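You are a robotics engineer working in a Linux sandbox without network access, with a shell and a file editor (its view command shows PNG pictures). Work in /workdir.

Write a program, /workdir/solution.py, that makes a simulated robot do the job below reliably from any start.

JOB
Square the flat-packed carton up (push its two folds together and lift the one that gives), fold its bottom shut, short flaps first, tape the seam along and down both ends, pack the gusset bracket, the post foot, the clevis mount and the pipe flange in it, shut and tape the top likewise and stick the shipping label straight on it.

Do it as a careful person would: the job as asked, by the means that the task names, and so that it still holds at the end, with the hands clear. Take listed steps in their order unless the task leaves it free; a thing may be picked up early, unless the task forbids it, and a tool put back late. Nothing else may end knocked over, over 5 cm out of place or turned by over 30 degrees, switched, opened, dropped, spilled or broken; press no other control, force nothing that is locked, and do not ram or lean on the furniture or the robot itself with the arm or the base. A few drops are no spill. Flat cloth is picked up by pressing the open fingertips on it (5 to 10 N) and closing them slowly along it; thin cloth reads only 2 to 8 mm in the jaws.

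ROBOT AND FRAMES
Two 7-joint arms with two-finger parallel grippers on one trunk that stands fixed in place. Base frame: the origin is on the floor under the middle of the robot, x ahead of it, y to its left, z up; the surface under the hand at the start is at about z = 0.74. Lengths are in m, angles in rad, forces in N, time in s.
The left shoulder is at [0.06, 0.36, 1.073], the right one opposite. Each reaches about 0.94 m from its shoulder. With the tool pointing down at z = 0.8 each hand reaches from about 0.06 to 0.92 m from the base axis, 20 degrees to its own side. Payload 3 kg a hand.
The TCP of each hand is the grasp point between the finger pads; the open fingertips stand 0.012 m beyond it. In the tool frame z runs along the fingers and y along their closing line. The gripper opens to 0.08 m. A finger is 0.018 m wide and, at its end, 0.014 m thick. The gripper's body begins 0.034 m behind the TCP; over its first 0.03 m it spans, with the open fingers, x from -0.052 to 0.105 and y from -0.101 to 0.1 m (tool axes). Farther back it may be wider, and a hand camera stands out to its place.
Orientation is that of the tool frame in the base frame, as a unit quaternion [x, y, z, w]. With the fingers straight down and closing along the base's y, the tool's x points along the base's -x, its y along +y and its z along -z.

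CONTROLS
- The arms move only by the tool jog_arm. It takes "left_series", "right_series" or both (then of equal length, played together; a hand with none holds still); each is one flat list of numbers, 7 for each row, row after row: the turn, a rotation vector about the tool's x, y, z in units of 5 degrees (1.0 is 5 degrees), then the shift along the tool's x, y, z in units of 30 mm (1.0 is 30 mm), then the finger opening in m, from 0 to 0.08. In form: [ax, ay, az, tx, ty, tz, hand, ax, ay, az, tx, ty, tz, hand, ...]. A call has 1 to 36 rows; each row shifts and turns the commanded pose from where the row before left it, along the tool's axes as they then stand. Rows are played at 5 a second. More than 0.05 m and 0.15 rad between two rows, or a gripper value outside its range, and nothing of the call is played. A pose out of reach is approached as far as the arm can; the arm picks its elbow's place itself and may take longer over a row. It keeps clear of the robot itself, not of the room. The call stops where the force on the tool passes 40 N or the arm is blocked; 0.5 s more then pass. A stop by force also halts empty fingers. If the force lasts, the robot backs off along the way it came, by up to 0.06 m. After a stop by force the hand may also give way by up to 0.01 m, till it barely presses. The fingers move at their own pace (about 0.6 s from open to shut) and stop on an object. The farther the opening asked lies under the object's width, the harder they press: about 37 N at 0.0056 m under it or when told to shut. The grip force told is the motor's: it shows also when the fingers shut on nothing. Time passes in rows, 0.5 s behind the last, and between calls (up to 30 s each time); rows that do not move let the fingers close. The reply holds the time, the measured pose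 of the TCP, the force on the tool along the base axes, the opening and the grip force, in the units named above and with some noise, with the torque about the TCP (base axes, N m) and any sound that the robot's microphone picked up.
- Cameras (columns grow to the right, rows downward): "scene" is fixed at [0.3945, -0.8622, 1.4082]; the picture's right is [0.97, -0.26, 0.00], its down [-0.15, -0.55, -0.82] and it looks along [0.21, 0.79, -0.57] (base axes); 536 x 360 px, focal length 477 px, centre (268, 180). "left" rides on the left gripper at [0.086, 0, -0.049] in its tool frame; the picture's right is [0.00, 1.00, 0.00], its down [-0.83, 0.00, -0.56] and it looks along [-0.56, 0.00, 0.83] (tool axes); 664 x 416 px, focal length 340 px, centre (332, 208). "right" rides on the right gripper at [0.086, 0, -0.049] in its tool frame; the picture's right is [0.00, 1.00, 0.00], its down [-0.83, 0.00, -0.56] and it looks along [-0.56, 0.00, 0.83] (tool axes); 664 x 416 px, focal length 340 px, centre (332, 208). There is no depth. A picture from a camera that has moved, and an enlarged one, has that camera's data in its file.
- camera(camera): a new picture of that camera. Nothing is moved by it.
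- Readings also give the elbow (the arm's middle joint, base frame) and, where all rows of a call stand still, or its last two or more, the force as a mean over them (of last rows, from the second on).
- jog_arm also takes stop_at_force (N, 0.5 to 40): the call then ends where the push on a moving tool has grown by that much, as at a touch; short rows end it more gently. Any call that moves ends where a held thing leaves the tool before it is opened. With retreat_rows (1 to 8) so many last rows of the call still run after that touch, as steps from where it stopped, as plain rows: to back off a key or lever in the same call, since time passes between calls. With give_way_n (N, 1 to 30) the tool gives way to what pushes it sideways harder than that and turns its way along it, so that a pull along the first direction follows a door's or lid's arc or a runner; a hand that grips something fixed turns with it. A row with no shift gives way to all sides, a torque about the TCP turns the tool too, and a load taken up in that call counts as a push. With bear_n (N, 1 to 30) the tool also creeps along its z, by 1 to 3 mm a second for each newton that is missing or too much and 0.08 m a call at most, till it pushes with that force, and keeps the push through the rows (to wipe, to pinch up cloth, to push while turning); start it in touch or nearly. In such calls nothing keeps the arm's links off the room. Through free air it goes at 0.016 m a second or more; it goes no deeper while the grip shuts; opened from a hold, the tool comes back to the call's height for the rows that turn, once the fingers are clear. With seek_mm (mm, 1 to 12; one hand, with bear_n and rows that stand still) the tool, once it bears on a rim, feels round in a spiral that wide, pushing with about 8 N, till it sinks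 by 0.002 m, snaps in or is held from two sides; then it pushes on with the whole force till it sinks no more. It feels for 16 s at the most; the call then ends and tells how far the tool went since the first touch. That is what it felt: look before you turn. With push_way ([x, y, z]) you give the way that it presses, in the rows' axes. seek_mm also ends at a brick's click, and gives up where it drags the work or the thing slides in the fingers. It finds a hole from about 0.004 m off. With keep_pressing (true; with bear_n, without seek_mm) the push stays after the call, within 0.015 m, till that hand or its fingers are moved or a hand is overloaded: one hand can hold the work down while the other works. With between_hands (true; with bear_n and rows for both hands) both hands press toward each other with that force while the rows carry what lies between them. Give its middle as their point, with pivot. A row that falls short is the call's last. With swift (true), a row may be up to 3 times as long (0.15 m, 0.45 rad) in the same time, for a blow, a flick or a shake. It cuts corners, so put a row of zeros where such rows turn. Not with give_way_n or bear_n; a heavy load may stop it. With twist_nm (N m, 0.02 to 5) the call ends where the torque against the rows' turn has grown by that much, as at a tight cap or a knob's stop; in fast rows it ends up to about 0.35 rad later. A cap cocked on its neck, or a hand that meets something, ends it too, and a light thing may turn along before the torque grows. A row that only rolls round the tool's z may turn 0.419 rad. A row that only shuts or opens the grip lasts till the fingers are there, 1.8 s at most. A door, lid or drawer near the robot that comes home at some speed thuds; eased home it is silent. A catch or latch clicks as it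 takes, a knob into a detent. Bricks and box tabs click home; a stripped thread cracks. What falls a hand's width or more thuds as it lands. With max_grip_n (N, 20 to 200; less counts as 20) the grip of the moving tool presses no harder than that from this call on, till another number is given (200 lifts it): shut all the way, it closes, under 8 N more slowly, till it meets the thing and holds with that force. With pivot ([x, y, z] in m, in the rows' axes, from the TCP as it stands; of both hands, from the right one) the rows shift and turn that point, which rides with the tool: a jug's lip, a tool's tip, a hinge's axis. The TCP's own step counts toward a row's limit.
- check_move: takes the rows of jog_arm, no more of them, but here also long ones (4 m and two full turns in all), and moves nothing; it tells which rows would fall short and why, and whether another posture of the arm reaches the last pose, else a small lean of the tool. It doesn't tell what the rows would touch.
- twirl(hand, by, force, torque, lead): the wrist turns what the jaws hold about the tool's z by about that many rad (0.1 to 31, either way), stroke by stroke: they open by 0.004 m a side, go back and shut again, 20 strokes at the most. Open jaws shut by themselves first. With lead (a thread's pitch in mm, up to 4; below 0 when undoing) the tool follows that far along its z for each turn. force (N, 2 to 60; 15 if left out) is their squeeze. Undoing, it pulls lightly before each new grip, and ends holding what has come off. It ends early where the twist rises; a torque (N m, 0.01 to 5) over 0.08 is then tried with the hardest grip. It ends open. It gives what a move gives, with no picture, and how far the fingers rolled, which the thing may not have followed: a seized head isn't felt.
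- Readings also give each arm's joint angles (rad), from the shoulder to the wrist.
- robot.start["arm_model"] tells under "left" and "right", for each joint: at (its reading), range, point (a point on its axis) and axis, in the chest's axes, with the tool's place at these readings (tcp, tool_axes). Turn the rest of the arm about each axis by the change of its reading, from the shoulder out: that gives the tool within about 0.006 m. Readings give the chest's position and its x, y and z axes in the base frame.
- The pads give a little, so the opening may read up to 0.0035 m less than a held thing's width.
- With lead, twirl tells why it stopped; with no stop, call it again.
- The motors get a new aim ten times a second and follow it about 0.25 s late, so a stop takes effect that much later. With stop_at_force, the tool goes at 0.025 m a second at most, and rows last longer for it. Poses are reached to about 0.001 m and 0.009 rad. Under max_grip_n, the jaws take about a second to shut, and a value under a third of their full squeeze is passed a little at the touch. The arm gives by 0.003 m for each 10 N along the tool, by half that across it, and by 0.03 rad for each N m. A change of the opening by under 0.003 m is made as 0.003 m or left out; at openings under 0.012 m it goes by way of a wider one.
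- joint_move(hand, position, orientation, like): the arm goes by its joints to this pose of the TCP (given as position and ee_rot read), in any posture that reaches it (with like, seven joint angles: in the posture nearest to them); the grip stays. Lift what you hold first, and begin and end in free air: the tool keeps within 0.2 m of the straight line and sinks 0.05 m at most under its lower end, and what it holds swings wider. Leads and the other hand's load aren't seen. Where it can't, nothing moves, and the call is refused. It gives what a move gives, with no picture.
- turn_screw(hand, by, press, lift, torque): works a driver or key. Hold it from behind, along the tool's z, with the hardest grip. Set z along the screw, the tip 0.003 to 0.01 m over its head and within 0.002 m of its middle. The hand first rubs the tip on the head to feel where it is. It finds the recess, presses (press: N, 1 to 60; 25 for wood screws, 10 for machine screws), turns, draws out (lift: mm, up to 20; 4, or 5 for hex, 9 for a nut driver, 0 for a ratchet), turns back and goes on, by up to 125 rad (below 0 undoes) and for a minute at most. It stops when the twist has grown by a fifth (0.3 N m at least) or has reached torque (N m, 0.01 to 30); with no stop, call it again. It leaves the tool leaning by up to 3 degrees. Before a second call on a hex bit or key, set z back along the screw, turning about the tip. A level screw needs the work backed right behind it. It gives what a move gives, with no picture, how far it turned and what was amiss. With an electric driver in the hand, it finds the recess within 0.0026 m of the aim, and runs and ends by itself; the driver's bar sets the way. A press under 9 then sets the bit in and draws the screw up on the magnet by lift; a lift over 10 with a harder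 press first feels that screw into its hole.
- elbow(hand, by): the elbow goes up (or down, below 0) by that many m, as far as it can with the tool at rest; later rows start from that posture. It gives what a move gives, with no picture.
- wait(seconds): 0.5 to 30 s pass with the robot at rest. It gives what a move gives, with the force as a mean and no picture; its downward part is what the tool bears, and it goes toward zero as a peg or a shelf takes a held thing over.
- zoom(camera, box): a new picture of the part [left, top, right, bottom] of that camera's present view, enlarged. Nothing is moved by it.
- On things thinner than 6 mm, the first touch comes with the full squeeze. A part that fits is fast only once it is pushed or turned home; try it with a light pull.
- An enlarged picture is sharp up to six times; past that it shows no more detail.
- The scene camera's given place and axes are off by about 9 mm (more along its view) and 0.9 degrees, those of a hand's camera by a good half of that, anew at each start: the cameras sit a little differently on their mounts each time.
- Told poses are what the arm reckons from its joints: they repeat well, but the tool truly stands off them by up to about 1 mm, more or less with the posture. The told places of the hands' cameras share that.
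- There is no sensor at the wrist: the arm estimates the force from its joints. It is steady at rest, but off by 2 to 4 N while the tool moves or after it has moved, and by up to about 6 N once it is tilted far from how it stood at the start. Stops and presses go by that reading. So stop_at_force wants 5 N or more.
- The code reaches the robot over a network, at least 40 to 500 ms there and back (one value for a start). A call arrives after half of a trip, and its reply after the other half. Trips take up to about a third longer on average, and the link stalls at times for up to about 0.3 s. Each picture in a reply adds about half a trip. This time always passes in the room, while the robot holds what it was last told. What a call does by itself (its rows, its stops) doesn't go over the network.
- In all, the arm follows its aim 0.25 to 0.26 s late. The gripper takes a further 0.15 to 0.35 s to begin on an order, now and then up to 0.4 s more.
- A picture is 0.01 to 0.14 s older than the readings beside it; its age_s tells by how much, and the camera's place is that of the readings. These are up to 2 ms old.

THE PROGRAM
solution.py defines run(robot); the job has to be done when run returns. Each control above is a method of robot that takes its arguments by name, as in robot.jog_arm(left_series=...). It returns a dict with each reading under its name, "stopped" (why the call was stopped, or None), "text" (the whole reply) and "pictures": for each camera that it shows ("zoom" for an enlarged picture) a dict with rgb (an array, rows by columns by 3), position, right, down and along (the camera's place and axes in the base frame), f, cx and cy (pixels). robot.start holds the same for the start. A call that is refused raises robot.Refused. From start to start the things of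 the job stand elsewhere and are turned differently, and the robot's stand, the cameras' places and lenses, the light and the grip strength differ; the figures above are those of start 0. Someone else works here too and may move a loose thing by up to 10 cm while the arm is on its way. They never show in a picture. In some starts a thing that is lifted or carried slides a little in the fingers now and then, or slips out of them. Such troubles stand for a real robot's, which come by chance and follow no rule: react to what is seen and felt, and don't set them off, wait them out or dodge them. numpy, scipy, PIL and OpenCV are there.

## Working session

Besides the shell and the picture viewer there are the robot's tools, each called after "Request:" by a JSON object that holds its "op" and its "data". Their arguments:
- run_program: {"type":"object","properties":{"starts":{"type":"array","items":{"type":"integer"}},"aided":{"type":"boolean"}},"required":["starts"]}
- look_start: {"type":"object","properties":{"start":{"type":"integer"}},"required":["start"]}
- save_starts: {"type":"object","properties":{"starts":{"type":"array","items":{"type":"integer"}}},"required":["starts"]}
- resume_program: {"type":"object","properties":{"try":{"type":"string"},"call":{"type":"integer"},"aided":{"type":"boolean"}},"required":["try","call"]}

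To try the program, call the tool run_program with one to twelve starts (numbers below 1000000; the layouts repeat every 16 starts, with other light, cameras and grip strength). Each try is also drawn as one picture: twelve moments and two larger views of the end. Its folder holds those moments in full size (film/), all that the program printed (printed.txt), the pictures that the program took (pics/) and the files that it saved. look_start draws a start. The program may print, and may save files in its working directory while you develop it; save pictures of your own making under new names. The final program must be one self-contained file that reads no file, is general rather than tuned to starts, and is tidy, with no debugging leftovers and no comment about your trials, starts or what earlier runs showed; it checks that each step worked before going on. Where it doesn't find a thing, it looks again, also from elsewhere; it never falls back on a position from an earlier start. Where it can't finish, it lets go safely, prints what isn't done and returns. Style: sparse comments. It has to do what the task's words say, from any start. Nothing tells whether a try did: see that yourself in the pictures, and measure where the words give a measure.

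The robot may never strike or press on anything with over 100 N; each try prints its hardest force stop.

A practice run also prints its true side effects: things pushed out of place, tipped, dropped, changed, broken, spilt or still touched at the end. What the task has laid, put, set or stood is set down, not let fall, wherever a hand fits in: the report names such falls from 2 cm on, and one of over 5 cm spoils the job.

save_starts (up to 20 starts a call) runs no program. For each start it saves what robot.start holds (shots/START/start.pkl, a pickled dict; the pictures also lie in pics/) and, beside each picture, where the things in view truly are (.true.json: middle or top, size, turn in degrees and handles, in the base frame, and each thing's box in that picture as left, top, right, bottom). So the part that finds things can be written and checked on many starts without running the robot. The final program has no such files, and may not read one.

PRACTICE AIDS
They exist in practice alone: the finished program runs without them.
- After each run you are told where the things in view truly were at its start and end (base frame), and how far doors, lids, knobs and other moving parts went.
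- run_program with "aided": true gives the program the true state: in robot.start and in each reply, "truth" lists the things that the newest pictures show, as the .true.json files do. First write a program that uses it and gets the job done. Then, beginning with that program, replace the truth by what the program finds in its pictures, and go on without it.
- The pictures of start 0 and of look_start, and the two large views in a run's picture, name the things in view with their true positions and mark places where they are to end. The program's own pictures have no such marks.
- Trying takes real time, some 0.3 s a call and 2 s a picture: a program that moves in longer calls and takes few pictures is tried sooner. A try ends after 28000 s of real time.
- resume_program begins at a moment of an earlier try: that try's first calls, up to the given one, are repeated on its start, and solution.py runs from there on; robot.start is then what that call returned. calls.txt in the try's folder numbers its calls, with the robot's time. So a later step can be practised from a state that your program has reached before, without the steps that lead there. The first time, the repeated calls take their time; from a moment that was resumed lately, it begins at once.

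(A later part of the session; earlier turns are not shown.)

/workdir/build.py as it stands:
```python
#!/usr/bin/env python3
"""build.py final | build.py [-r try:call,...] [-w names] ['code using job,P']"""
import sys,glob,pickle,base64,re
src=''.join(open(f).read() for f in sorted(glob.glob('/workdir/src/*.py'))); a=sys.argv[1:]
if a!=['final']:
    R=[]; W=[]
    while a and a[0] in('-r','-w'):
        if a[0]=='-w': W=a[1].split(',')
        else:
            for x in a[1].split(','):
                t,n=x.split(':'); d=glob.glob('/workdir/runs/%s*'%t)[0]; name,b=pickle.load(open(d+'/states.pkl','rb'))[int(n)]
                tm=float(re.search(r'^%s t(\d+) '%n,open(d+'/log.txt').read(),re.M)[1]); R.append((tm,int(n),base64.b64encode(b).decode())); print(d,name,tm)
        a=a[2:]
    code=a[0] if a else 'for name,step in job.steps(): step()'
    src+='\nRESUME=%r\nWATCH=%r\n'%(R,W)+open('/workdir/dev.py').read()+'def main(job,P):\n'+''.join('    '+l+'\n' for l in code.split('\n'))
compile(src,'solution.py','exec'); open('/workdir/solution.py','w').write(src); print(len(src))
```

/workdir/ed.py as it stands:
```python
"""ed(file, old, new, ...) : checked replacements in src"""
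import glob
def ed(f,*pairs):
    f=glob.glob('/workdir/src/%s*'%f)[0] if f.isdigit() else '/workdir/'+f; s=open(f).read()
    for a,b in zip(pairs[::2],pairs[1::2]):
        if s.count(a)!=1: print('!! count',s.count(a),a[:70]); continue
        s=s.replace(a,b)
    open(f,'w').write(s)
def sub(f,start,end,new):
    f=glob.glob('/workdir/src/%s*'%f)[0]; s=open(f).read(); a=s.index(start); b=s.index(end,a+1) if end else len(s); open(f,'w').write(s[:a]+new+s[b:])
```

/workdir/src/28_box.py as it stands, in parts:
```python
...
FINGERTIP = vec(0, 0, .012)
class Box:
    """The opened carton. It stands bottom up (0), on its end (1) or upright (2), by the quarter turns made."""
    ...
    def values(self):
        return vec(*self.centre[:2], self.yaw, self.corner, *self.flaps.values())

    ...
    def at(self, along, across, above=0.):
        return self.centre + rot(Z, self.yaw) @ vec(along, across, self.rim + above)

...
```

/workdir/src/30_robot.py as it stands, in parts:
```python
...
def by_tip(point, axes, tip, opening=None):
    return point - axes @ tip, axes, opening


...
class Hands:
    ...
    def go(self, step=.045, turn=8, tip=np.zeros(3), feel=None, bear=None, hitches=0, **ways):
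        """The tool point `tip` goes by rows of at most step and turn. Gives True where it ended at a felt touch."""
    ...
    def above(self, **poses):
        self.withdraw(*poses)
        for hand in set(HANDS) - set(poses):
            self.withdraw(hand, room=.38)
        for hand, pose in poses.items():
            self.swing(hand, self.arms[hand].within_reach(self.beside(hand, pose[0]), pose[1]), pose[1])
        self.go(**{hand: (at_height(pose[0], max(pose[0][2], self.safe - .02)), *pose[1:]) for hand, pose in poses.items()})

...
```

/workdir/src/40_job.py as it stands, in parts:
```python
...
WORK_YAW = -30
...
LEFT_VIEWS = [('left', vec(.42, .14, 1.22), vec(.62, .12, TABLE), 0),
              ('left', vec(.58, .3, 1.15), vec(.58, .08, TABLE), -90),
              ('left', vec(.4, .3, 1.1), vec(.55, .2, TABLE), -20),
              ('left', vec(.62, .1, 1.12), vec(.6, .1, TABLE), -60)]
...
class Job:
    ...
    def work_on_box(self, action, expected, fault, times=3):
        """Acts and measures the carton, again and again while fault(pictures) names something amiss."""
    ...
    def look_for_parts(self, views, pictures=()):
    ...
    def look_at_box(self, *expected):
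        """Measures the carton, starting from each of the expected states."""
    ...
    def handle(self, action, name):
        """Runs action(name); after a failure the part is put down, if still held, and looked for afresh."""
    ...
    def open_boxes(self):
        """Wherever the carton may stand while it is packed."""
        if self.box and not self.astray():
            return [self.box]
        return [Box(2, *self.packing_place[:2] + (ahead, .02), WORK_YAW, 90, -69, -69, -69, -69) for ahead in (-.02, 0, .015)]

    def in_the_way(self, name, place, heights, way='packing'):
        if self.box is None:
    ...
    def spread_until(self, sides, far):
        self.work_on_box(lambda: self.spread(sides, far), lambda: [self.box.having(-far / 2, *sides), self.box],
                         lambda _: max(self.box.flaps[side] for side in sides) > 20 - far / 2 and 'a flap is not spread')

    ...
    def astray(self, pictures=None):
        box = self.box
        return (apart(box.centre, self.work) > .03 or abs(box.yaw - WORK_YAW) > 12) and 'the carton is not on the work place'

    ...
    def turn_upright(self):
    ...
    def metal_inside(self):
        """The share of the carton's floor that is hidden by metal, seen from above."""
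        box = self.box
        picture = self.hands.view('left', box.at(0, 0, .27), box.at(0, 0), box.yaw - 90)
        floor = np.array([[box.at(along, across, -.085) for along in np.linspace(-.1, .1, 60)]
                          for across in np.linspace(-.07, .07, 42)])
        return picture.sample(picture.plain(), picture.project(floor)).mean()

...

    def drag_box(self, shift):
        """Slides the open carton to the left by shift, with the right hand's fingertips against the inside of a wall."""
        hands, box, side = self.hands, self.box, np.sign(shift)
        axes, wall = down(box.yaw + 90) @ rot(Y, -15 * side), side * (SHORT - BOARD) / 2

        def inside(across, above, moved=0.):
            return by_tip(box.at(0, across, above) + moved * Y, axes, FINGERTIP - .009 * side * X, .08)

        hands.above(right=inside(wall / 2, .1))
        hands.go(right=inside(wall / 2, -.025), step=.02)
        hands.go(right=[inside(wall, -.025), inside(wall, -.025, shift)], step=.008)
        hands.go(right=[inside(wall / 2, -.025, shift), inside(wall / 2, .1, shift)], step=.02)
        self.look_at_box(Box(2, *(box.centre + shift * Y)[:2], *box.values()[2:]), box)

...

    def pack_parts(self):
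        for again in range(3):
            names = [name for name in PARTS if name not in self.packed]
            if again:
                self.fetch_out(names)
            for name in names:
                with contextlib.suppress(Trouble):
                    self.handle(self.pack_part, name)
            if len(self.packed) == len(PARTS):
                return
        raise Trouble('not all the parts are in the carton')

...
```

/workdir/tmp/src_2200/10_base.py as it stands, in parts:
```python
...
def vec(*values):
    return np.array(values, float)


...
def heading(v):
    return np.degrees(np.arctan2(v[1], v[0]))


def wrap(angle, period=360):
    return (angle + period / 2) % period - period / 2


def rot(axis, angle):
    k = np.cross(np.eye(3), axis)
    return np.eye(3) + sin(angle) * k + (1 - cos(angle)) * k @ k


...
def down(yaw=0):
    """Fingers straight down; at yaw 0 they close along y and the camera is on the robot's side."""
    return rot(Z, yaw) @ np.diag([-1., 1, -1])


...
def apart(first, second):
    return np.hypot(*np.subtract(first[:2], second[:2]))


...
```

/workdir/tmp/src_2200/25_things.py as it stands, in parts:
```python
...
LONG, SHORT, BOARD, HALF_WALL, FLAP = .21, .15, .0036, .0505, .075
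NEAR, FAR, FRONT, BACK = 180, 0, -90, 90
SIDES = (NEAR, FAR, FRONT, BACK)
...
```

```bash
cd /workdir; grep -A2 "drag_box" runs/088_start174/log.txt | cut -c1-110; python3 - <<'E'
exec(open('ed.py').read())
sub('40','    def drag_box(self, shift):','    def pack_parts(self):','''    def drag_box(self, goal):
        """Slides the open carton toward the goal with the right hand's fingertips against the inside of a wall."""
        hands, box = self.hands, self.box
        side = min(SIDES, key=lambda side: abs(wrap(heading(goal - box.centre) - box.yaw - side)))
        half, sign = ((SHORT if side % 180 else LONG) - BOARD) / 2, 1 if side in (FAR, BACK) else -1
        turn = rot(Z, box.yaw + side)
        ahead, aside, _ = turn.T @ (goal - box.centre)
        shift = turn @ vec(ahead, np.clip(aside, -.045 * ahead / half, .045 * ahead / half), 0)

        def inside(out, above, share):
            yaw = box.yaw + (WORK_YAW - box.yaw) * share
            point = box.at(0, 0, above) + shift * share + rot(Z, yaw + side) @ X * out
            return by_tip(point, down(yaw + side % 180) @ rot(Y, -15 * sign), FINGERTIP - .009 * sign * X, .08)

        hands.above(right=inside(half - .035, .1, 0))
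        hands.go(right=inside(half - .035, -.025, 0), step=.02)
        hands.go(right=[inside(half, -.025, 0), inside(half, -.025, 1)], step=.008)
        hands.go(right=[inside(half - .035, -.025, 1), inside(half - .035, .1, 1)], step=.02)

    def move_open_box(self, goal):
        def off(pictures=None):
            return apart(self.box.centre, goal) > .025 and 'the open carton has not got to its place'

        if off():
            self.work_on_box(lambda: self.drag_box(goal),
                             lambda: [Box(2, *goal[:2], WORK_YAW, *self.box.values()[3:]), self.box], off, times=4)

    def fetch_out(self, names):
        """Slides the carton aside to get at parts that lie close beside it, and back again."""
        self.move_open_box(self.work - .08 * Y)
        self.look_for_parts(LEFT_VIEWS)
        for name in names:
            self.handle(self.clear_way, name)
        self.move_open_box(self.work)
        self.filled = self.metal_inside()

    def pack(self):
        self.turn_upright()
        self.spread_until((BACK, FRONT), 135)
        self.spread_until((NEAR, FAR), 135)
        self.move_open_box(self.work)
        self.filled = self.metal_inside()
        self.pack_parts()
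        self.look_at_box(self.box)
        self.move_open_box(self.work)

''')
ed('40','''        if self.box and not self.astray():
            return [self.box]
        return [Box(2, *self.packing_place[:2] + (ahead, .02), WORK_YAW, 90, -69, -69, -69, -69) for ahead in (-.02, 0, .015)]
''','''        if self.box and not self.astray():
            return [self.box]
        places = [self.packing_place[:2] + (ahead, .02) for ahead in (-.02, 0, .015)]
        return [self.box] + [Box(2, *place, WORK_YAW, 90, -69, -69, -69, -69) for place in places]
''')
E
./build.py -r 088_start173:367 -w drag_box "job.move_open_box(job.work); job.filled=job.metal_inside(); job.pack_parts(); job.look_at_box(job.box); job.move_open_box(job.work+vec(.06,.01,0)); job.move_open_box(job.work); job.shut(); job.stick_label()"; sed -n 364,368p runs/088_start173/calls.txt
```

```text
475 t950 drag_box
488 t973 look_at_box 2 [ 0.5225 -0.2423] [-28  93 -68 -71 -68 -69] [0.71] | 
495 t984 look_for_parts 0.35300000000000015 {'pipe': ([0.528, 0.017], False)}
--
509 t1009 drag_box
523 t1040 look_at_box 2 [ 0.5474 -0.1949] [-29  93 -69 -71 -68 -69] [0.8] | 
526 t1045  inside 0.456
/workdir/runs/088_start173 take_part 686.0
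112112
364 681.8 s camera
365 685.1 s joint_move
366 686.1 s jog_arm
367 686.2 s camera
```

Request:
{"op": "resume_program", "data": {"try": "088_start173", "call": 367, "aided": true}}

```text
start 173: the program ran to its end; ended at 1139 s after 244 calls; force stops 1, the hardest at 40 N; side effects: none; picture: runs/090_start173/film.png
truly, at the start (base frame, m): flat-packed carton middle [0.64, -0.142, 0.742], turned -92.0 degrees; gusset bracket middle [0.519, 0.063, 0.759], turned 74.0 degrees; flat-packed carton inside top [0.595, -0.141, 0.818], turned -92.0 degrees; post foot middle [0.494, 0.157, 0.759], turned -26.0 degrees; clevis mount middle [0.639, 0.051, 0.759], turned -105.0 degrees; pipe flange middle [0.604, 0.198, 0.758], turned -120.0 degrees; shipping label middle [0.755, 0.089, 0.815], turned -94.0 degrees; flat-packed carton back wall middle [0.633, -0.292, 0.751], turned to 178.0 degrees (shut 90.0, open 0.0); flat-packed carton back bottom flap middle [0.545, -0.288, 0.751], turned to 0.0 degrees (shut 90.0, open 0.0); flat-packed carton back top flap middle [0.722, -0.296, 0.751], turned to 0.0 degrees (shut 90.0, open 0.0); small crate middle [0.66, 0.38, 0.777], turned 1.0 degrees; label feeder middle [0.781, 0.087, 0.777], turned -94.0 degrees; red tape gun middle [0.661, -0.513, 0.769], turned 3.0 degrees; flat-packed carton front bottom flap middle [0.551, -0.139, 0.742], turned to 0.0 degrees (shut 90.0, open 0.0); flat-packed carton left bottom flap middle [0.556, -0.109, 0.748], turned to 0.0 degrees (shut 90.0, open 0.0); flat-packed carton left wall middle [0.641, -0.112, 0.748], turned to 2.0 degrees (shut 90.0, open 0.0)
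truly, at the end (base frame, m): flat-packed carton middle [0.543, -0.242, 0.792], turned 147.0 degrees; shipping label middle [0.601, -0.146, 0.845], turned -123.0 degrees; flat-packed carton right top flap middle [0.525, -0.137, 0.839], turned to 89.8 degrees (shut 90.0, open 0.0); flat-packed carton back top flap middle [0.6, -0.141, 0.843], turned to 90.2 degrees (shut 90.0, open 0.0); flat-packed carton right wall middle [0.492, -0.118, 0.792], turned to 87.4 degrees (shut 90.0, open 0.0); red tape gun middle [0.661, -0.515, 0.769], turned 2.0 degrees; flat-packed carton front top flap middle [0.564, -0.21, 0.843], turned to 90.2 degrees (shut 90.0, open 0.0); flat-packed carton back wall middle [0.621, -0.109, 0.792], turned to 92.6 degrees (shut 90.0, open 0.0); flat-packed carton left top flap middle [0.639, -0.214, 0.839], turned to 89.8 degrees (shut 90.0, open 0.0); flat-packed carton left wall middle [0.672, -0.233, 0.792], turned to 87.4 degrees (shut 90.0, open 0.0); label feeder middle [0.781, 0.087, 0.777], turned -94.0 degrees
truly, parts that move: flat-packed carton back wall turns from 90 (shut) to 0 (open) degrees: 178 at the start, 92.6 to 178 on the way, 92.6 at the end; flat-packed carton back bottom flap turns from 90 (shut) to 0 (open) degrees: 0 at the start, 0 to 90 on the way, 90 at the end; flat-packed carton back top flap turns from 90 (shut) to 0 (open) degrees: 0 at the start, -135.1 to 90.3 on the way, 90.2 at the end; flat-packed carton front bottom flap turns from 90 (shut) to 0 (open) degrees: 0 at the start, 0 to 90 on the way, 89.9 at the end; flat-packed carton left bottom flap turns from 90 (shut) to 0 (open) degrees: 0 at the start, 0 to 89.7 on the way, 89.7 at the end; flat-packed carton left wall turns from 90 (shut) to 0 (open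) degrees: 2 at the start, 2 to 87.4 on the way, 87.4 at the end; flat-packed carton right top flap turns from 90 (shut) to 0 (open) degrees: 1.3 at the start, -132.7 to 118.5 on the way, 89.8 at the end; flat-packed carton front top flap turns from 90 (shut) to 0 (open) degrees: 0.1 at the start, -134 to 90.3 on the way, 90.2 at the end
```

```bash
cd /workdir; grep -vE "heard: rip| T " runs/090*/log.txt | cut -c1-130 | head -50
```

```text
367 t689 drag_box
381 t717 look_at_box 2 [ 0.5806 -0.1666] [-33  93 -68 -70 -17 -68] [0.82] | C[ 0.541 -0.233  0.792] y147 t90 bB:90 bt:-68 bw:93 ft
384 t721  inside 0.161
384 t721 pack_part gusset bracket
384 t721 take_part gusset bracket [-0.   18.    0.    0.02]
392 t735  took gusset bracket opening 0.0478 [0.46] (array([-32.,  -1.,  10.]), 46.0, 0, 2)
393 t735 follow_box 2 [ 0.5806 -0.1663] [-33  93 -68 -70 -17 -68] [0.9] | C[ 0.541 -0.233  0.792] y147 t90 bB:90 bt:-68 bw:93 fB:9
397 t747   > stopped in row 13 (left hand): changed
403 t754  inside 0.249
403 t754 pack_part post foot
403 t754 take_part post foot [-90.    15.     0.     0.02]
411 t765  took post foot opening 0.0298 [0.79] (array([-4., -1., 19.]), -26.0, 0, 2)
412 t765 follow_box 2 [ 0.5794 -0.1703] [-34  93 -68 -70 -17 -68] [0.89] | C[ 0.54  -0.236  0.792] y147 t90 bB:90 bt:-68 bw:93 fB:
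416 t775   > stopped in row 13 (left hand): changed
422 t782  inside 0.411
422 t782 pack_part clevis mount
422 t782 take_part clevis mount [-180.     15.      0.      0.02]
430 t792  took clevis mount opening 0.0278 [0.83] (array([-4., -1., 16.]), -135.0, 0, 2)
431 t792 follow_box 2 [ 0.5791 -0.1699] [-33  93 -68 -70 -17 -68] [0.86] | C[ 0.539 -0.236  0.793] y147 t90 bB:90 bt:-68 bw:93 fB:
435 t802   > stopped in row 13 (left hand): changed
441 t810  inside 0.512
441 t810 pack_part pipe flange
441 t810 take_part pipe flange [-90.     8.     0.     0.02]
449 t821  took pipe flange opening 0.0268 [0.92] (array([-2., -1., 19.]), -120.0, 0, 2)
450 t821 follow_box 2 [ 0.5792 -0.1698] [-33  93 -68 -70 -17 -68] [0.9] | C[ 0.539 -0.236  0.793] y147 t90 bB:90 bt:-68 bw:93 ft:-
454 t831   > stopped in row 11 (left hand): changed
460 t838  inside 0.594
468 t845 look_at_box 2 [ 0.5792 -0.1698] [-33  93 -68 -70 -15 -68] [0.76] | C[ 0.539 -0.236  0.793] y147 t90 bt:-68 bw:93 ft:-68 l
468 t845 drag_box
482 t872 look_at_box 2 [ 0.6303 -0.1768] [-32  93 -68 -70 -67 -69] [0.74] | C[ 0.593 -0.244  0.793] y149 t90 bt:-68 bw:93 ft:-68 l
482 t872 drag_box
496 t900 look_at_box 2 [ 0.5822 -0.1742] [-33  93 -68 -70 -67 -69] [0.85] | C[ 0.543 -0.24   0.793] y147 t90 bt:-68 bw:93 ft:-68 l
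496 t900 fold_short_flaps
511 t926 look_at_box 2 [ 0.582  -0.1737] [-34  94  61  61 -67 -69] [0.86] | C[ 0.542 -0.239  0.793] y146 t90 bt:-68 bw:93 ft:-68 l
511 t926 shut_and_tape
530 t973 follow_box 2 [ 0.5815 -0.1733] [-33  94  90  90  90  90] [0.83] | C[ 0.542 -0.241  0.792] y147 t90 bB:90 bt:90 bw:93 ft:9
530 t973 take_gun
536 t983 raise_gun
540 t993  droop -4.8 (array([-34.,  17.,   1.]), np.float64(1.7), 0) grip 21.7
540 t993 run_tape
554 t1029   Q run_tape right [-1.78 -0.18  2.56  2.94  2.86  1.57 -1.23]
555 t1030   Q run_tape right [-1.78 -0.19  2.54  2.93  2.83  1.57 -1.22]
556 t1032   Q run_tape right [-1.94 -0.36  2.71  2.89  2.86  1.7  -1.21]
557 t1035   > heard: snap
559 t1039 put_gun_back
576 t1065 look_at_box 2 [ 0.5826 -0.176 ] [-33  95  90  90  92  89] [0.87] | C[ 0.543 -0.242  0.792] y147 t90 bt:90 bw:93 ft:90 lt
579 t1070 take_label
584 t1079   Q take_label left [ 0.71  0.73 -0.09  2.12  0.74 -0.52  1.36]
592 t1091 lay_label
611 t1139 look_at_box 2 [ 0.5825 -0.1755] [-33  95  89  90  91  91] [0.81] | C[ 0.543 -0.242  0.792] y147 t90 bt:90 bw:93 ft:90 lt
```

```bash
cd /workdir && wc -l src/*.py && grep -n "^def \|^class \|    def " src/40_job.py
```

```text
   80 src/10_base.py
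  234 src/20_vision.py
  207 src/25_things.py
  132 src/28_box.py
  238 src/30_robot.py
  981 src/40_job.py
 1872 total
19:def slant(yaw):
24:class Job:
25:    def __init__(self, robot):
32:    def attempt(self, action, *arguments, times=3):
41:    def work_on_box(self, action, expected, fault, times=3):
43:        def once():
55:    def seek(self, what, find, views, pictures=()):
67:    def survey(self):
92:    def plan_places(self):
100:    def look_for_parts(self, views, pictures=()):
104:        def on_table(x, y):
108:        def find(pictures):
116:    def side_view(self, hand, target):
121:    def side_views(self, target):
126:    def look_at_lying(self, expected):
130:    def look_at_box(self, *expected):
139:    def follow_box(self, *pictures):
143:        def moved(*place):
150:    def heights(self, without, *boxes):
158:    def reaches_down_to(self, pose, yaw):
161:    def choose_grip(self, name, place, heights, way):
178:    def close_on(self, name, grip):
195:    def take_part(self, name, grip):
201:    def tug(self, name, heights):
218:    def carry(self, name, yaws, tilt, goal, height, lean=np.eye(3)):
229:    def handle(self, action, name):
233:        def once():
250:    def set_down(self, name, place):
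260:    def leave_part(self, rise):
265:    def open_boxes(self):
272:    def in_the_way(self, name, place, heights, way='packing'):
279:    def park(self, name):
304:    def clear_way(self, name):
311:    def make_room(self):
317:    def draw(self, start, end, axes, turn, opening=.08):
329:    def slide_flat(self):
336:    def unfold(self):
341:        def poses(corner, squeeze=.012, lift=0.):
357:    def open_up(self):
368:    def stand_up(self):
390:    def shear(self):
394:        def pose(hand, share, corner, lean=10, out=.056, opening=0.):
401:        def go(step, *way):
417:    def out_of_square(self, pictures=None):
422:    def bend_square(self):
426:    def square_up(self):
433:    def spread(self, sides, far):
437:        def pose(side, angle, out, gap, lean):
441:        def poses(angle, out, gap=0., lean=15):
449:    def fold_short_flaps(self):
453:            def pose(angle, out, more=0.):
463:    def fold_long_flaps(self):
467:        def front(angle, out=.06, more=0.):
470:        def back(angle, out=.06, more=0., gap=0.):
476:        def behind(pose, side):
480:        def arc(pose, side, end):
484:        def over(along, across, above):
499:    def spread_until(self, sides, far):
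503:    def shut_short_flaps(self):
509:    def look_for_gun(self):
511:        def find(pictures):
523:    def restore_gun(self):
545:    def draw_gun(self, start, end, turn, opening):
548:        def ease(axes):
555:    def turn_gun_over(self):
559:        def arc(place, side, turn, angles):
581:    def gun_grip(self, place):
585:    def take_gun(self):
603:    def turning_way(self):
610:    def raise_gun(self):
621:    def run_tape(self, roller, droop):
627:        def roll(step, *way):
631:        def press_on_wall(along, above, lean, depth):
642:        def climb(lean):
656:        def press_on_top(unloaded):
665:        def on_back_flap(gap):
692:    def tear_off(self, roller):
701:    def put_gun_back(self):
718:    def shut_and_tape(self):
730:    def untaped(self, pictures):
742:    def shut(self):
750:    def shut_bottom(self):
758:    def take_by_walls(self, point, roll):
764:    def shift_box(self):
773:    def astray(self, pictures=None):
777:    def restore_box(self):
778:        def expected():
784:    def quarter_turn(self):
792:        def poses(point, share, gap=-.003):
801:    def turn_upright(self):
802:        def expected():
811:    def pack_part(self, name):
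830:    def metal_inside(self):
838:    def has_come_in(self, name):
844:    def drag_box(self, goal):
853:        def inside(out, above, share):
863:    def move_open_box(self, goal):
864:        def off(pictures=None):
871:    def fetch_out(self, names):
880:    def pack(self):
890:    def pack_parts(self):
904:    def take_label(self):
922:    def lay_label(self):
927:        def held(angle, length=.096):
930:        def finger(along, above):
946:    def stick_label(self):
955:    def let_go(self):
965:    def steps(self):
972:def run(robot):
```

```bash
cd /workdir && sed -n 1,330p src/40_job.py
```

```text
# ---------------------------------------------------------------- the job

WORK_YAW = -30
LABEL_ACROSS = .035
SWEEP = np.hypot(LONG + SHORT, 2 * (HALF_WALL + FLAP)) / 2
LEFT_VIEWS = [('left', vec(.42, .14, 1.22), vec(.62, .12, TABLE), 0),
              ('left', vec(.58, .3, 1.15), vec(.58, .08, TABLE), -90),
              ('left', vec(.4, .3, 1.1), vec(.55, .2, TABLE), -20),
              ('left', vec(.62, .1, 1.12), vec(.6, .1, TABLE), -60)]
RIGHT_VIEWS = [('right', vec(.42, -.48, 1.22), vec(.62, -.45, TABLE), 0),
               ('right', vec(.55, -.58, 1.15), vec(.72, -.55, TABLE), 0),
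               ('right', vec(.6, -.65, 1.15), vec(.6, -.4, TABLE), 90)]
WIDE_VIEWS = [('right', vec(.42, -.3, 1.25), vec(.6, -.2, TABLE), 0),
              ('left', vec(.42, .1, 1.25), vec(.6, -.05, TABLE), 0)]


def slant(yaw):
    """Fingers pointing 45 degrees down along yaw, one over the other, the camera on the right."""
    return rot(Z, yaw) @ frame((1, 0, -1), -Z)


class Job:
    def __init__(self, robot):
        self.hands = Hands(robot)
        self.edge = self.crates = self.gun = self.gun_rest = self.label = self.lying = self.box = None
        self.work = self.opening_place = self.packing_place = None
        self.parts, self.kinds, self.upset = {}, dict(PARTS), set()
        self.packed, self.filled = [], None

    def attempt(self, action, *arguments, times=3):
        for left in reversed(range(times)):
            try:
                return action(*arguments)
            except Trouble as trouble:
                if not left:
                    raise
                print('Trying again:', trouble)

    def work_on_box(self, action, expected, fault, times=3):
        """Acts and measures the carton, again and again while fault(pictures) names something amiss."""
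        def once():
            try:
                action()
            except Trouble as trouble:
                print('Interrupted:', trouble)
            amiss = fault(self.look_at_box(*expected()))
            if amiss:
                raise Trouble(amiss)
        self.attempt(once, times=times)

    # ------------------------------------------------------------ looking

    def seek(self, what, find, views, pictures=()):
        """What find makes of the pictures, with further views added until it finds something."""
        pictures, views = list(pictures), list(views)
        while True:
            found = find(pictures) if pictures else None
            if found is not None:
                return found
            if not views:
                raise Trouble(f'the {what} is not to be seen')
            self.hands.withdraw(views[0][0])
            pictures.append(self.hands.view(*views.pop(0)))

    def survey(self):
        """Finds everything, and learns the cameras' mounts from the flat carton's outline."""
        hands = self.hands
        hands.go(**{hand: (at_height(hands.aim[hand][0], SAFE),) for hand in HANDS})
        seen = {hand: [hands.view(*views[0])] for hand, views in zip(HANDS, (LEFT_VIEWS, RIGHT_VIEWS))}
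        lying = self.seek('carton', lambda pictures: find_flat_carton(pictures, 0), LEFT_VIEWS[1:] + RIGHT_VIEWS[1:],
                          seen['left'] + seen['right'])
        middle = flat_middle(lying)
        for hand, side in SIDE.items():
            seen[hand].append(hands.view(hand, middle + (-.17, .03 * side, .38), middle + .02 * X, 0))
            seen[hand].append(hands.view(hand, middle + (-.06, .2 * side, .42), middle, -90 * side))
            if hand == 'left':
                left = [seen[hand][0], hands.view(*LEFT_VIEWS[1])]
        pictures = seen['left'] + seen['right']
        lying, found = fit(lying_carton, lying, (.02, .02, 5), pictures, Picture.card, (14, 10, 6, 4, 3, 3),
                           cameras=[*hands.cameras.values()])
        if found < .7:
            raise Trouble('the flat carton is not clearly seen')
        self.lying, self.edge = vec(*lying, 2), find_edge(pictures)
        self.crates = find_crates(pictures + left) & (MAP[..., 0] > self.edge)
        self.gun = self.gun_rest = self.seek('tape gun', find_gun, RIGHT_VIEWS[1:], seen['right'][:2])
        self.label = self.seek('label', find_label, LEFT_VIEWS[2:], left)
        self.look_for_parts(LEFT_VIEWS[2:], left)
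        self.plan_places()

    def plan_places(self):
        ahead = max(self.edge + .085, .605)
        self.work = vec(ahead, max(-.18, self.gun[1] + .3, ahead - .785), 0)
        self.packing_place = vec(max(self.edge + .085, .495 + .2 * self.edge), self.work[1], 0)
        self.opening_place = vec(max(self.edge - .025, .39), max(-.165, self.gun[1] + .425),
                                 np.interp(self.edge, (.45, .55), (-40, -50)))
        self.hands.divide = self.work[1]

    def look_for_parts(self, views, pictures=()):
        names = [name for name in PARTS if name not in self.packed]
        kinds = [(name, kind) for name in names for kind in (PARTS[name], *(PARTS[name].tumbled() if name in self.upset else ()))]

        def on_table(x, y):
            return (self.edge < x < self.edge + .4 and -.3 < y < .5 and apart((x - .02, y), self.label) > .085
                    and (self.box is None or apart((x, y), self.box.centre) > .1))

        def find(pictures):
            self.parts = {}
            for name, (kind, place) in find_parts(pictures, kinds, on_table).items():
                self.kinds[name], self.parts[name] = kind, place
            return self.parts if len(self.parts) == len(names) and len(pictures) > 1 else None

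        self.seek('whole set of parts', find, views, pictures)

    def side_view(self, hand, target):
        eye, yaw = ((-.1, .3, 1.17), -70) if hand == 'left' else ((.07, -.4, 1.17), 100)
        self.hands.withdraw(hand)
        return self.hands.view(hand, at_height(target, 0) + eye, target, yaw)

    def side_views(self, target):
        self.hands.withdraw()
        self.side_view('right', target)
        return [self.side_view('left', target), self.hands.picture('right')]

    def look_at_lying(self, expected):
        pictures = self.side_views(flat_middle(expected))
        self.lying = self.seek('lying carton', lambda pictures: find_lying(pictures, expected), WIDE_VIEWS, pictures)

    def look_at_box(self, *expected):
        """Measures the carton, starting from each of the expected states."""
        pictures = self.side_views(at_height(expected[0].centre, expected[0].middle))
        self.box = self.seek('carton', lambda pictures: find_box(pictures, expected), WIDE_VIEWS, pictures)
        self.hands.safe = 1 if self.box.turns == 2 else SAFE
        if apart(self.box.centre, expected[0].centre) > .05:
            return self.side_views(at_height(self.box.centre, self.box.middle))
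        return pictures

    def follow_box(self, *pictures):
        """Corrects the carton's place while a hand is busy."""
        box = self.box

        def moved(*place):
            return Box(box.turns, *place, *box.values()[3:])
        place, found = fit(lambda *place: moved(*place).solids(), box.values()[:3], (.01, .01, 3), pictures, Picture.card)
        if found < .4:
            raise Trouble('the carton is not where it was')
        self.box = moved(*place)

    def heights(self, without, *boxes):
        solids = [solid for name, place in self.parts.items() if name != without
                  for solid in placed(self.kinds[name].solids, *place)]
        solids += [solid for box in boxes if box for solid in box.solids()]
        return relief(self.crates, solids + placed(FEEDER, *self.label))

    # ------------------------------------------------------------ handling the parts

    def reaches_down_to(self, pose, yaw):
        return all(self.hands.arms['left'].reaches(point, pose[1], yaw) for point in (pose[0], at_height(pose[0], 1)))

    def choose_grip(self, name, place, heights, way):
        """A (turn, tilt, rise, play) for which the hand is clear.

        A 'roomy' or 'packing' grip suits the part's slot, a 'square' one lies on its faces, an 'askew' one need not."""
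        kind = self.kinds[name]
        period = {'square': min(kind.period, 180), 'askew': 15}.get(way, kind.period) or 30
        yaws = [wrap(place[2] + kind.across + turn + 90) - 90 for turn in range(0, 360, period)]
        yaws.sort(key=lambda yaw: abs(yaw + 100))
        tilts = (kind.tilt, kind.tilt + 8) if way in ('roomy', 'packing') else (0, 15, -15, 25, -25)
        fits = {'roomy': [(.02, .003)], 'askew': [(.025, .01), (.02, 0)]}.get(way, [(.02, .003), (.009, 0), (.008, -.005)])
        for (play, margin), rise, yaw, tilt in itertools.product(fits, (0, .003, .006), yaws, tilts):
            grip = yaw - place[2], tilt, rise, play
            pose = kind.grip_pose(place, *grip)
            if headroom(heights, pose, margin) > .001 and self.reaches_down_to(pose, yaw):
                return grip
        return None

    def close_on(self, name, grip):
        hands, kind = self.hands, self.kinds[name]
        pose = kind.grip_pose(self.parts[name], *grip)
        hands.withdraw('left')
        hands.swing('left', at_height(pose[0], 1), pose[1])
        for height in (.11, .03):
            hands.go(left=[shifted(pose, height * Z, pose[2])] * 3)
            place, found = refit(kind.solids, self.parts[name], [hands.picture('left')], Picture.metal,
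                                 (16, 10, 6, 4, 3), kind.period > 0)
            if found < .15 or apart(place, self.parts[name]) > .012:
                raise Trouble(f'the {name} is not where it was')
            self.parts[name] = place
            pose = kind.grip_pose(place, *grip)
        hands.go(left=pose, step=.01, feel=10)
        hands.grip(left=0)
        return pose

    def take_part(self, name, grip):
        hands, pose = self.hands, self.close_on(name, grip)
        if not hands.holds('left', self.kinds[name].width) or hands.pose('left')[0][2] > pose[0][2] + .005:
            hands.grip(left=pose[2])
            raise Trouble(f'the {name} is not gripped')

    def tug(self, name, heights):
        """Drags a hemmed-in part into the open by whichever of its sides the hand gets at."""
        hands, place = self.hands, self.parts[name]
        grip = self.choose_grip(name, place, heights, 'askew')
        if grip is None:
            raise Trouble(f'there is no room to grip the {name}')
        pose, room = self.close_on(name, grip), clearance(heights)
        steps = sorted((step for length in (.03, .06, .09) for step in cylinder(0, 0, length, [0])),
                       key=lambda step: -room[cell(np.linspace(place, place + step, 6))].sum())
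        steps = (step for step in steps
                 if place[0] + step[0] > self.edge + .05 and headroom(heights, shifted(pose, step, 0), 0) > 0
                 and self.reaches_down_to(shifted(pose, step), place[2] + grip[0]))
        hands.go(left=shifted(pose, next(steps, 0) + .001 * Z, 0), step=.008, feel=10)
        hands.grip(left=pose[2])
        self.leave_part(.12)
        self.look_for_parts(LEFT_VIEWS)

    def carry(self, name, yaws, tilt, goal, height, lean=np.eye(3)):
        """Lifts the held part and takes it over the goal, turning between the two yaws."""
        hands = self.hands
        start = at_height(hands.aim['left'][0], height)
        hands.go(left=(start,), step=.025)
        way = [(start + (at_height(goal, height) - start) * share, down(np.interp(share, (0, 1), yaws)) @ rot(Y, tilt))
               for share in (.25, .5, .75, 1)]
        hands.go(left=way[:2] + [(point, lean @ axes) for point, axes in way[2:]], step=.03)
        if not hands.holds('left', self.kinds[name].width):
            raise Trouble(f'the {name} has left the fingers')

    def handle(self, action, name):
        """Runs action(name); after a failure the part is put down, if still held, and looked for afresh."""
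        hands = self.hands

        def once():
            if name not in self.parts:
                hands.withdraw('left')
                if self.box and self.has_come_in(name):
                    return
                self.look_for_parts(LEFT_VIEWS)
            try:
                action(name)
            except Trouble:
                if hands.aim['left'][2] == 0 and hands.holds('left', self.kinds[name].width):
                    self.set_down(name, self.parts[name])
                hands.grip(left=self.kinds[name].width + .02)
                self.parts.pop(name, None)
                self.upset.add(name)
                raise
        self.attempt(once, times=5)

    def set_down(self, name, place):
        hands, kind = self.hands, self.kinds[name]
        point, start = placed([kind.grip], *place)[0], hands.aim['left'][0]
        if apart(point, start) > .02:
            hands.go(left=[(at_height(start, .95),), (at_height(point, .95),)], step=.03)
        hands.go(left=(at_height(hands.aim['left'][0], point[2] + .02),), step=.02)
        hands.go(left=(hands.aim['left'][0] - .022 * Z,), step=.004, feel=6)
        hands.grip(left=kind.width + .02)
        self.leave_part(.1)

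    def leave_part(self, rise):
        hands = self.hands
        hands.go(left=(hands.aim['left'][0] + rise * Z,), step=.025)
        hands.swing('left', at_height(hands.aim['left'][0], hands.safe), hands.aim['left'][1])

    def open_boxes(self):
        """Wherever the carton may stand while it is packed."""
        if self.box and not self.astray():
            return [self.box]
        places = [self.packing_place[:2] + (ahead, .02) for ahead in (-.02, 0, .015)]
        return [self.box] + [Box(2, *place, WORK_YAW, 90, -69, -69, -69, -69) for place in places]

    def in_the_way(self, name, place, heights, way='packing'):
        if self.box is None:
            middles = flat_middle(self.opening_place), (flat_middle(self.opening_place) + flat_middle(self.lying)) / 2
            if apart(place, middles[0]) < SWEEP + .05 or apart(place, middles[1]) < SWEEP + .01 or apart(place, self.work) < .24:
                return True
        return self.choose_grip(name, place, heights, way) is None

    def park(self, name):
        """Sets a part down on the nearest free spot from which it can be packed."""
        kind, place = self.kinds[name], self.parts[name]
        now, later = self.heights(name, self.box), self.heights(name, *self.open_boxes())
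        grip = self.choose_grip(name, place, now, 'square')
        if grip is None:
            return self.tug(name, now)
        free = clearance(later) > kind.radius + .004
        spots = block(np.arange(self.edge + .045, self.edge + .3, .01), np.arange(0, .4, .015), [0])
        spots = sorted(spots[free[cell(spots)]], key=lambda spot: apart(spot, place))
        yaw = place[2] + grip[0]
        for spot, turned in itertools.product(spots, sorted(range(-180, 1, 45), key=lambda other: abs(other - yaw))):
            goal = vec(*spot[:2], turned - grip[0] if kind.period else 0)
            pose = kind.grip_pose(goal, turned - goal[2], *grip[1:3], .02)
            if (headroom(now, pose) > .002 and not self.in_the_way(name, goal, later, 'roomy')
                    and self.reaches_down_to(pose, turned)):
                break
        else:
            raise Trouble(f'there is no free spot for the {name}')
        self.take_part(name, grip)
        way = np.linspace(at_height(place, 0), spot, 20)[:, None] + cylinder(0, 0, .05, [0])
        self.carry(name, (yaw, turned), grip[1], pose[0], pose[0][2] + now[cell(way)].max() - TABLE + .02)
        self.set_down(name, goal)
        self.parts[name] = goal

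    def clear_way(self, name):
        for _ in range(4):
            if not self.in_the_way(name, self.parts[name], self.heights(name, *self.open_boxes())):
                return
            self.park(name)
        raise Trouble(f'the {name} cannot be got into the open')

    def make_room(self):
        for name in sorted(PARTS, key=lambda name: -self.parts[name][1]):
            self.handle(self.clear_way, name)

    # ------------------------------------------------------------ squaring up

    def draw(self, start, end, axes, turn, opening=.08):
        """Slides and turns a thing on the table under the right hand's fingertips, pressed on it at start."""
        hands, pose = self.hands, by_tip(start, axes, FINGERTIP, opening)
        hands.above(right=pose)
        hands.go(right=shifted(pose, .02 * Z))
        hands.go(right=pose, step=.008)
        hands.go(right=[pose] * 4, bear=10)
        start = hands.aim['right'][0] + axes @ FINGERTIP
        end = at_height(end, start[2])
        hands.go(right=[(start + (end - start) * .7,), (end, rot(Z, turn) @ axes)], tip=FINGERTIP, step=.012, turn=4, bear=10)
        hands.go(right=(hands.aim['right'][0] + .03 * Z,), step=.01)

    def slide_flat(self):
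        """Draws the flat carton to where both its folds are free; it lags behind the hand's turn."""
```

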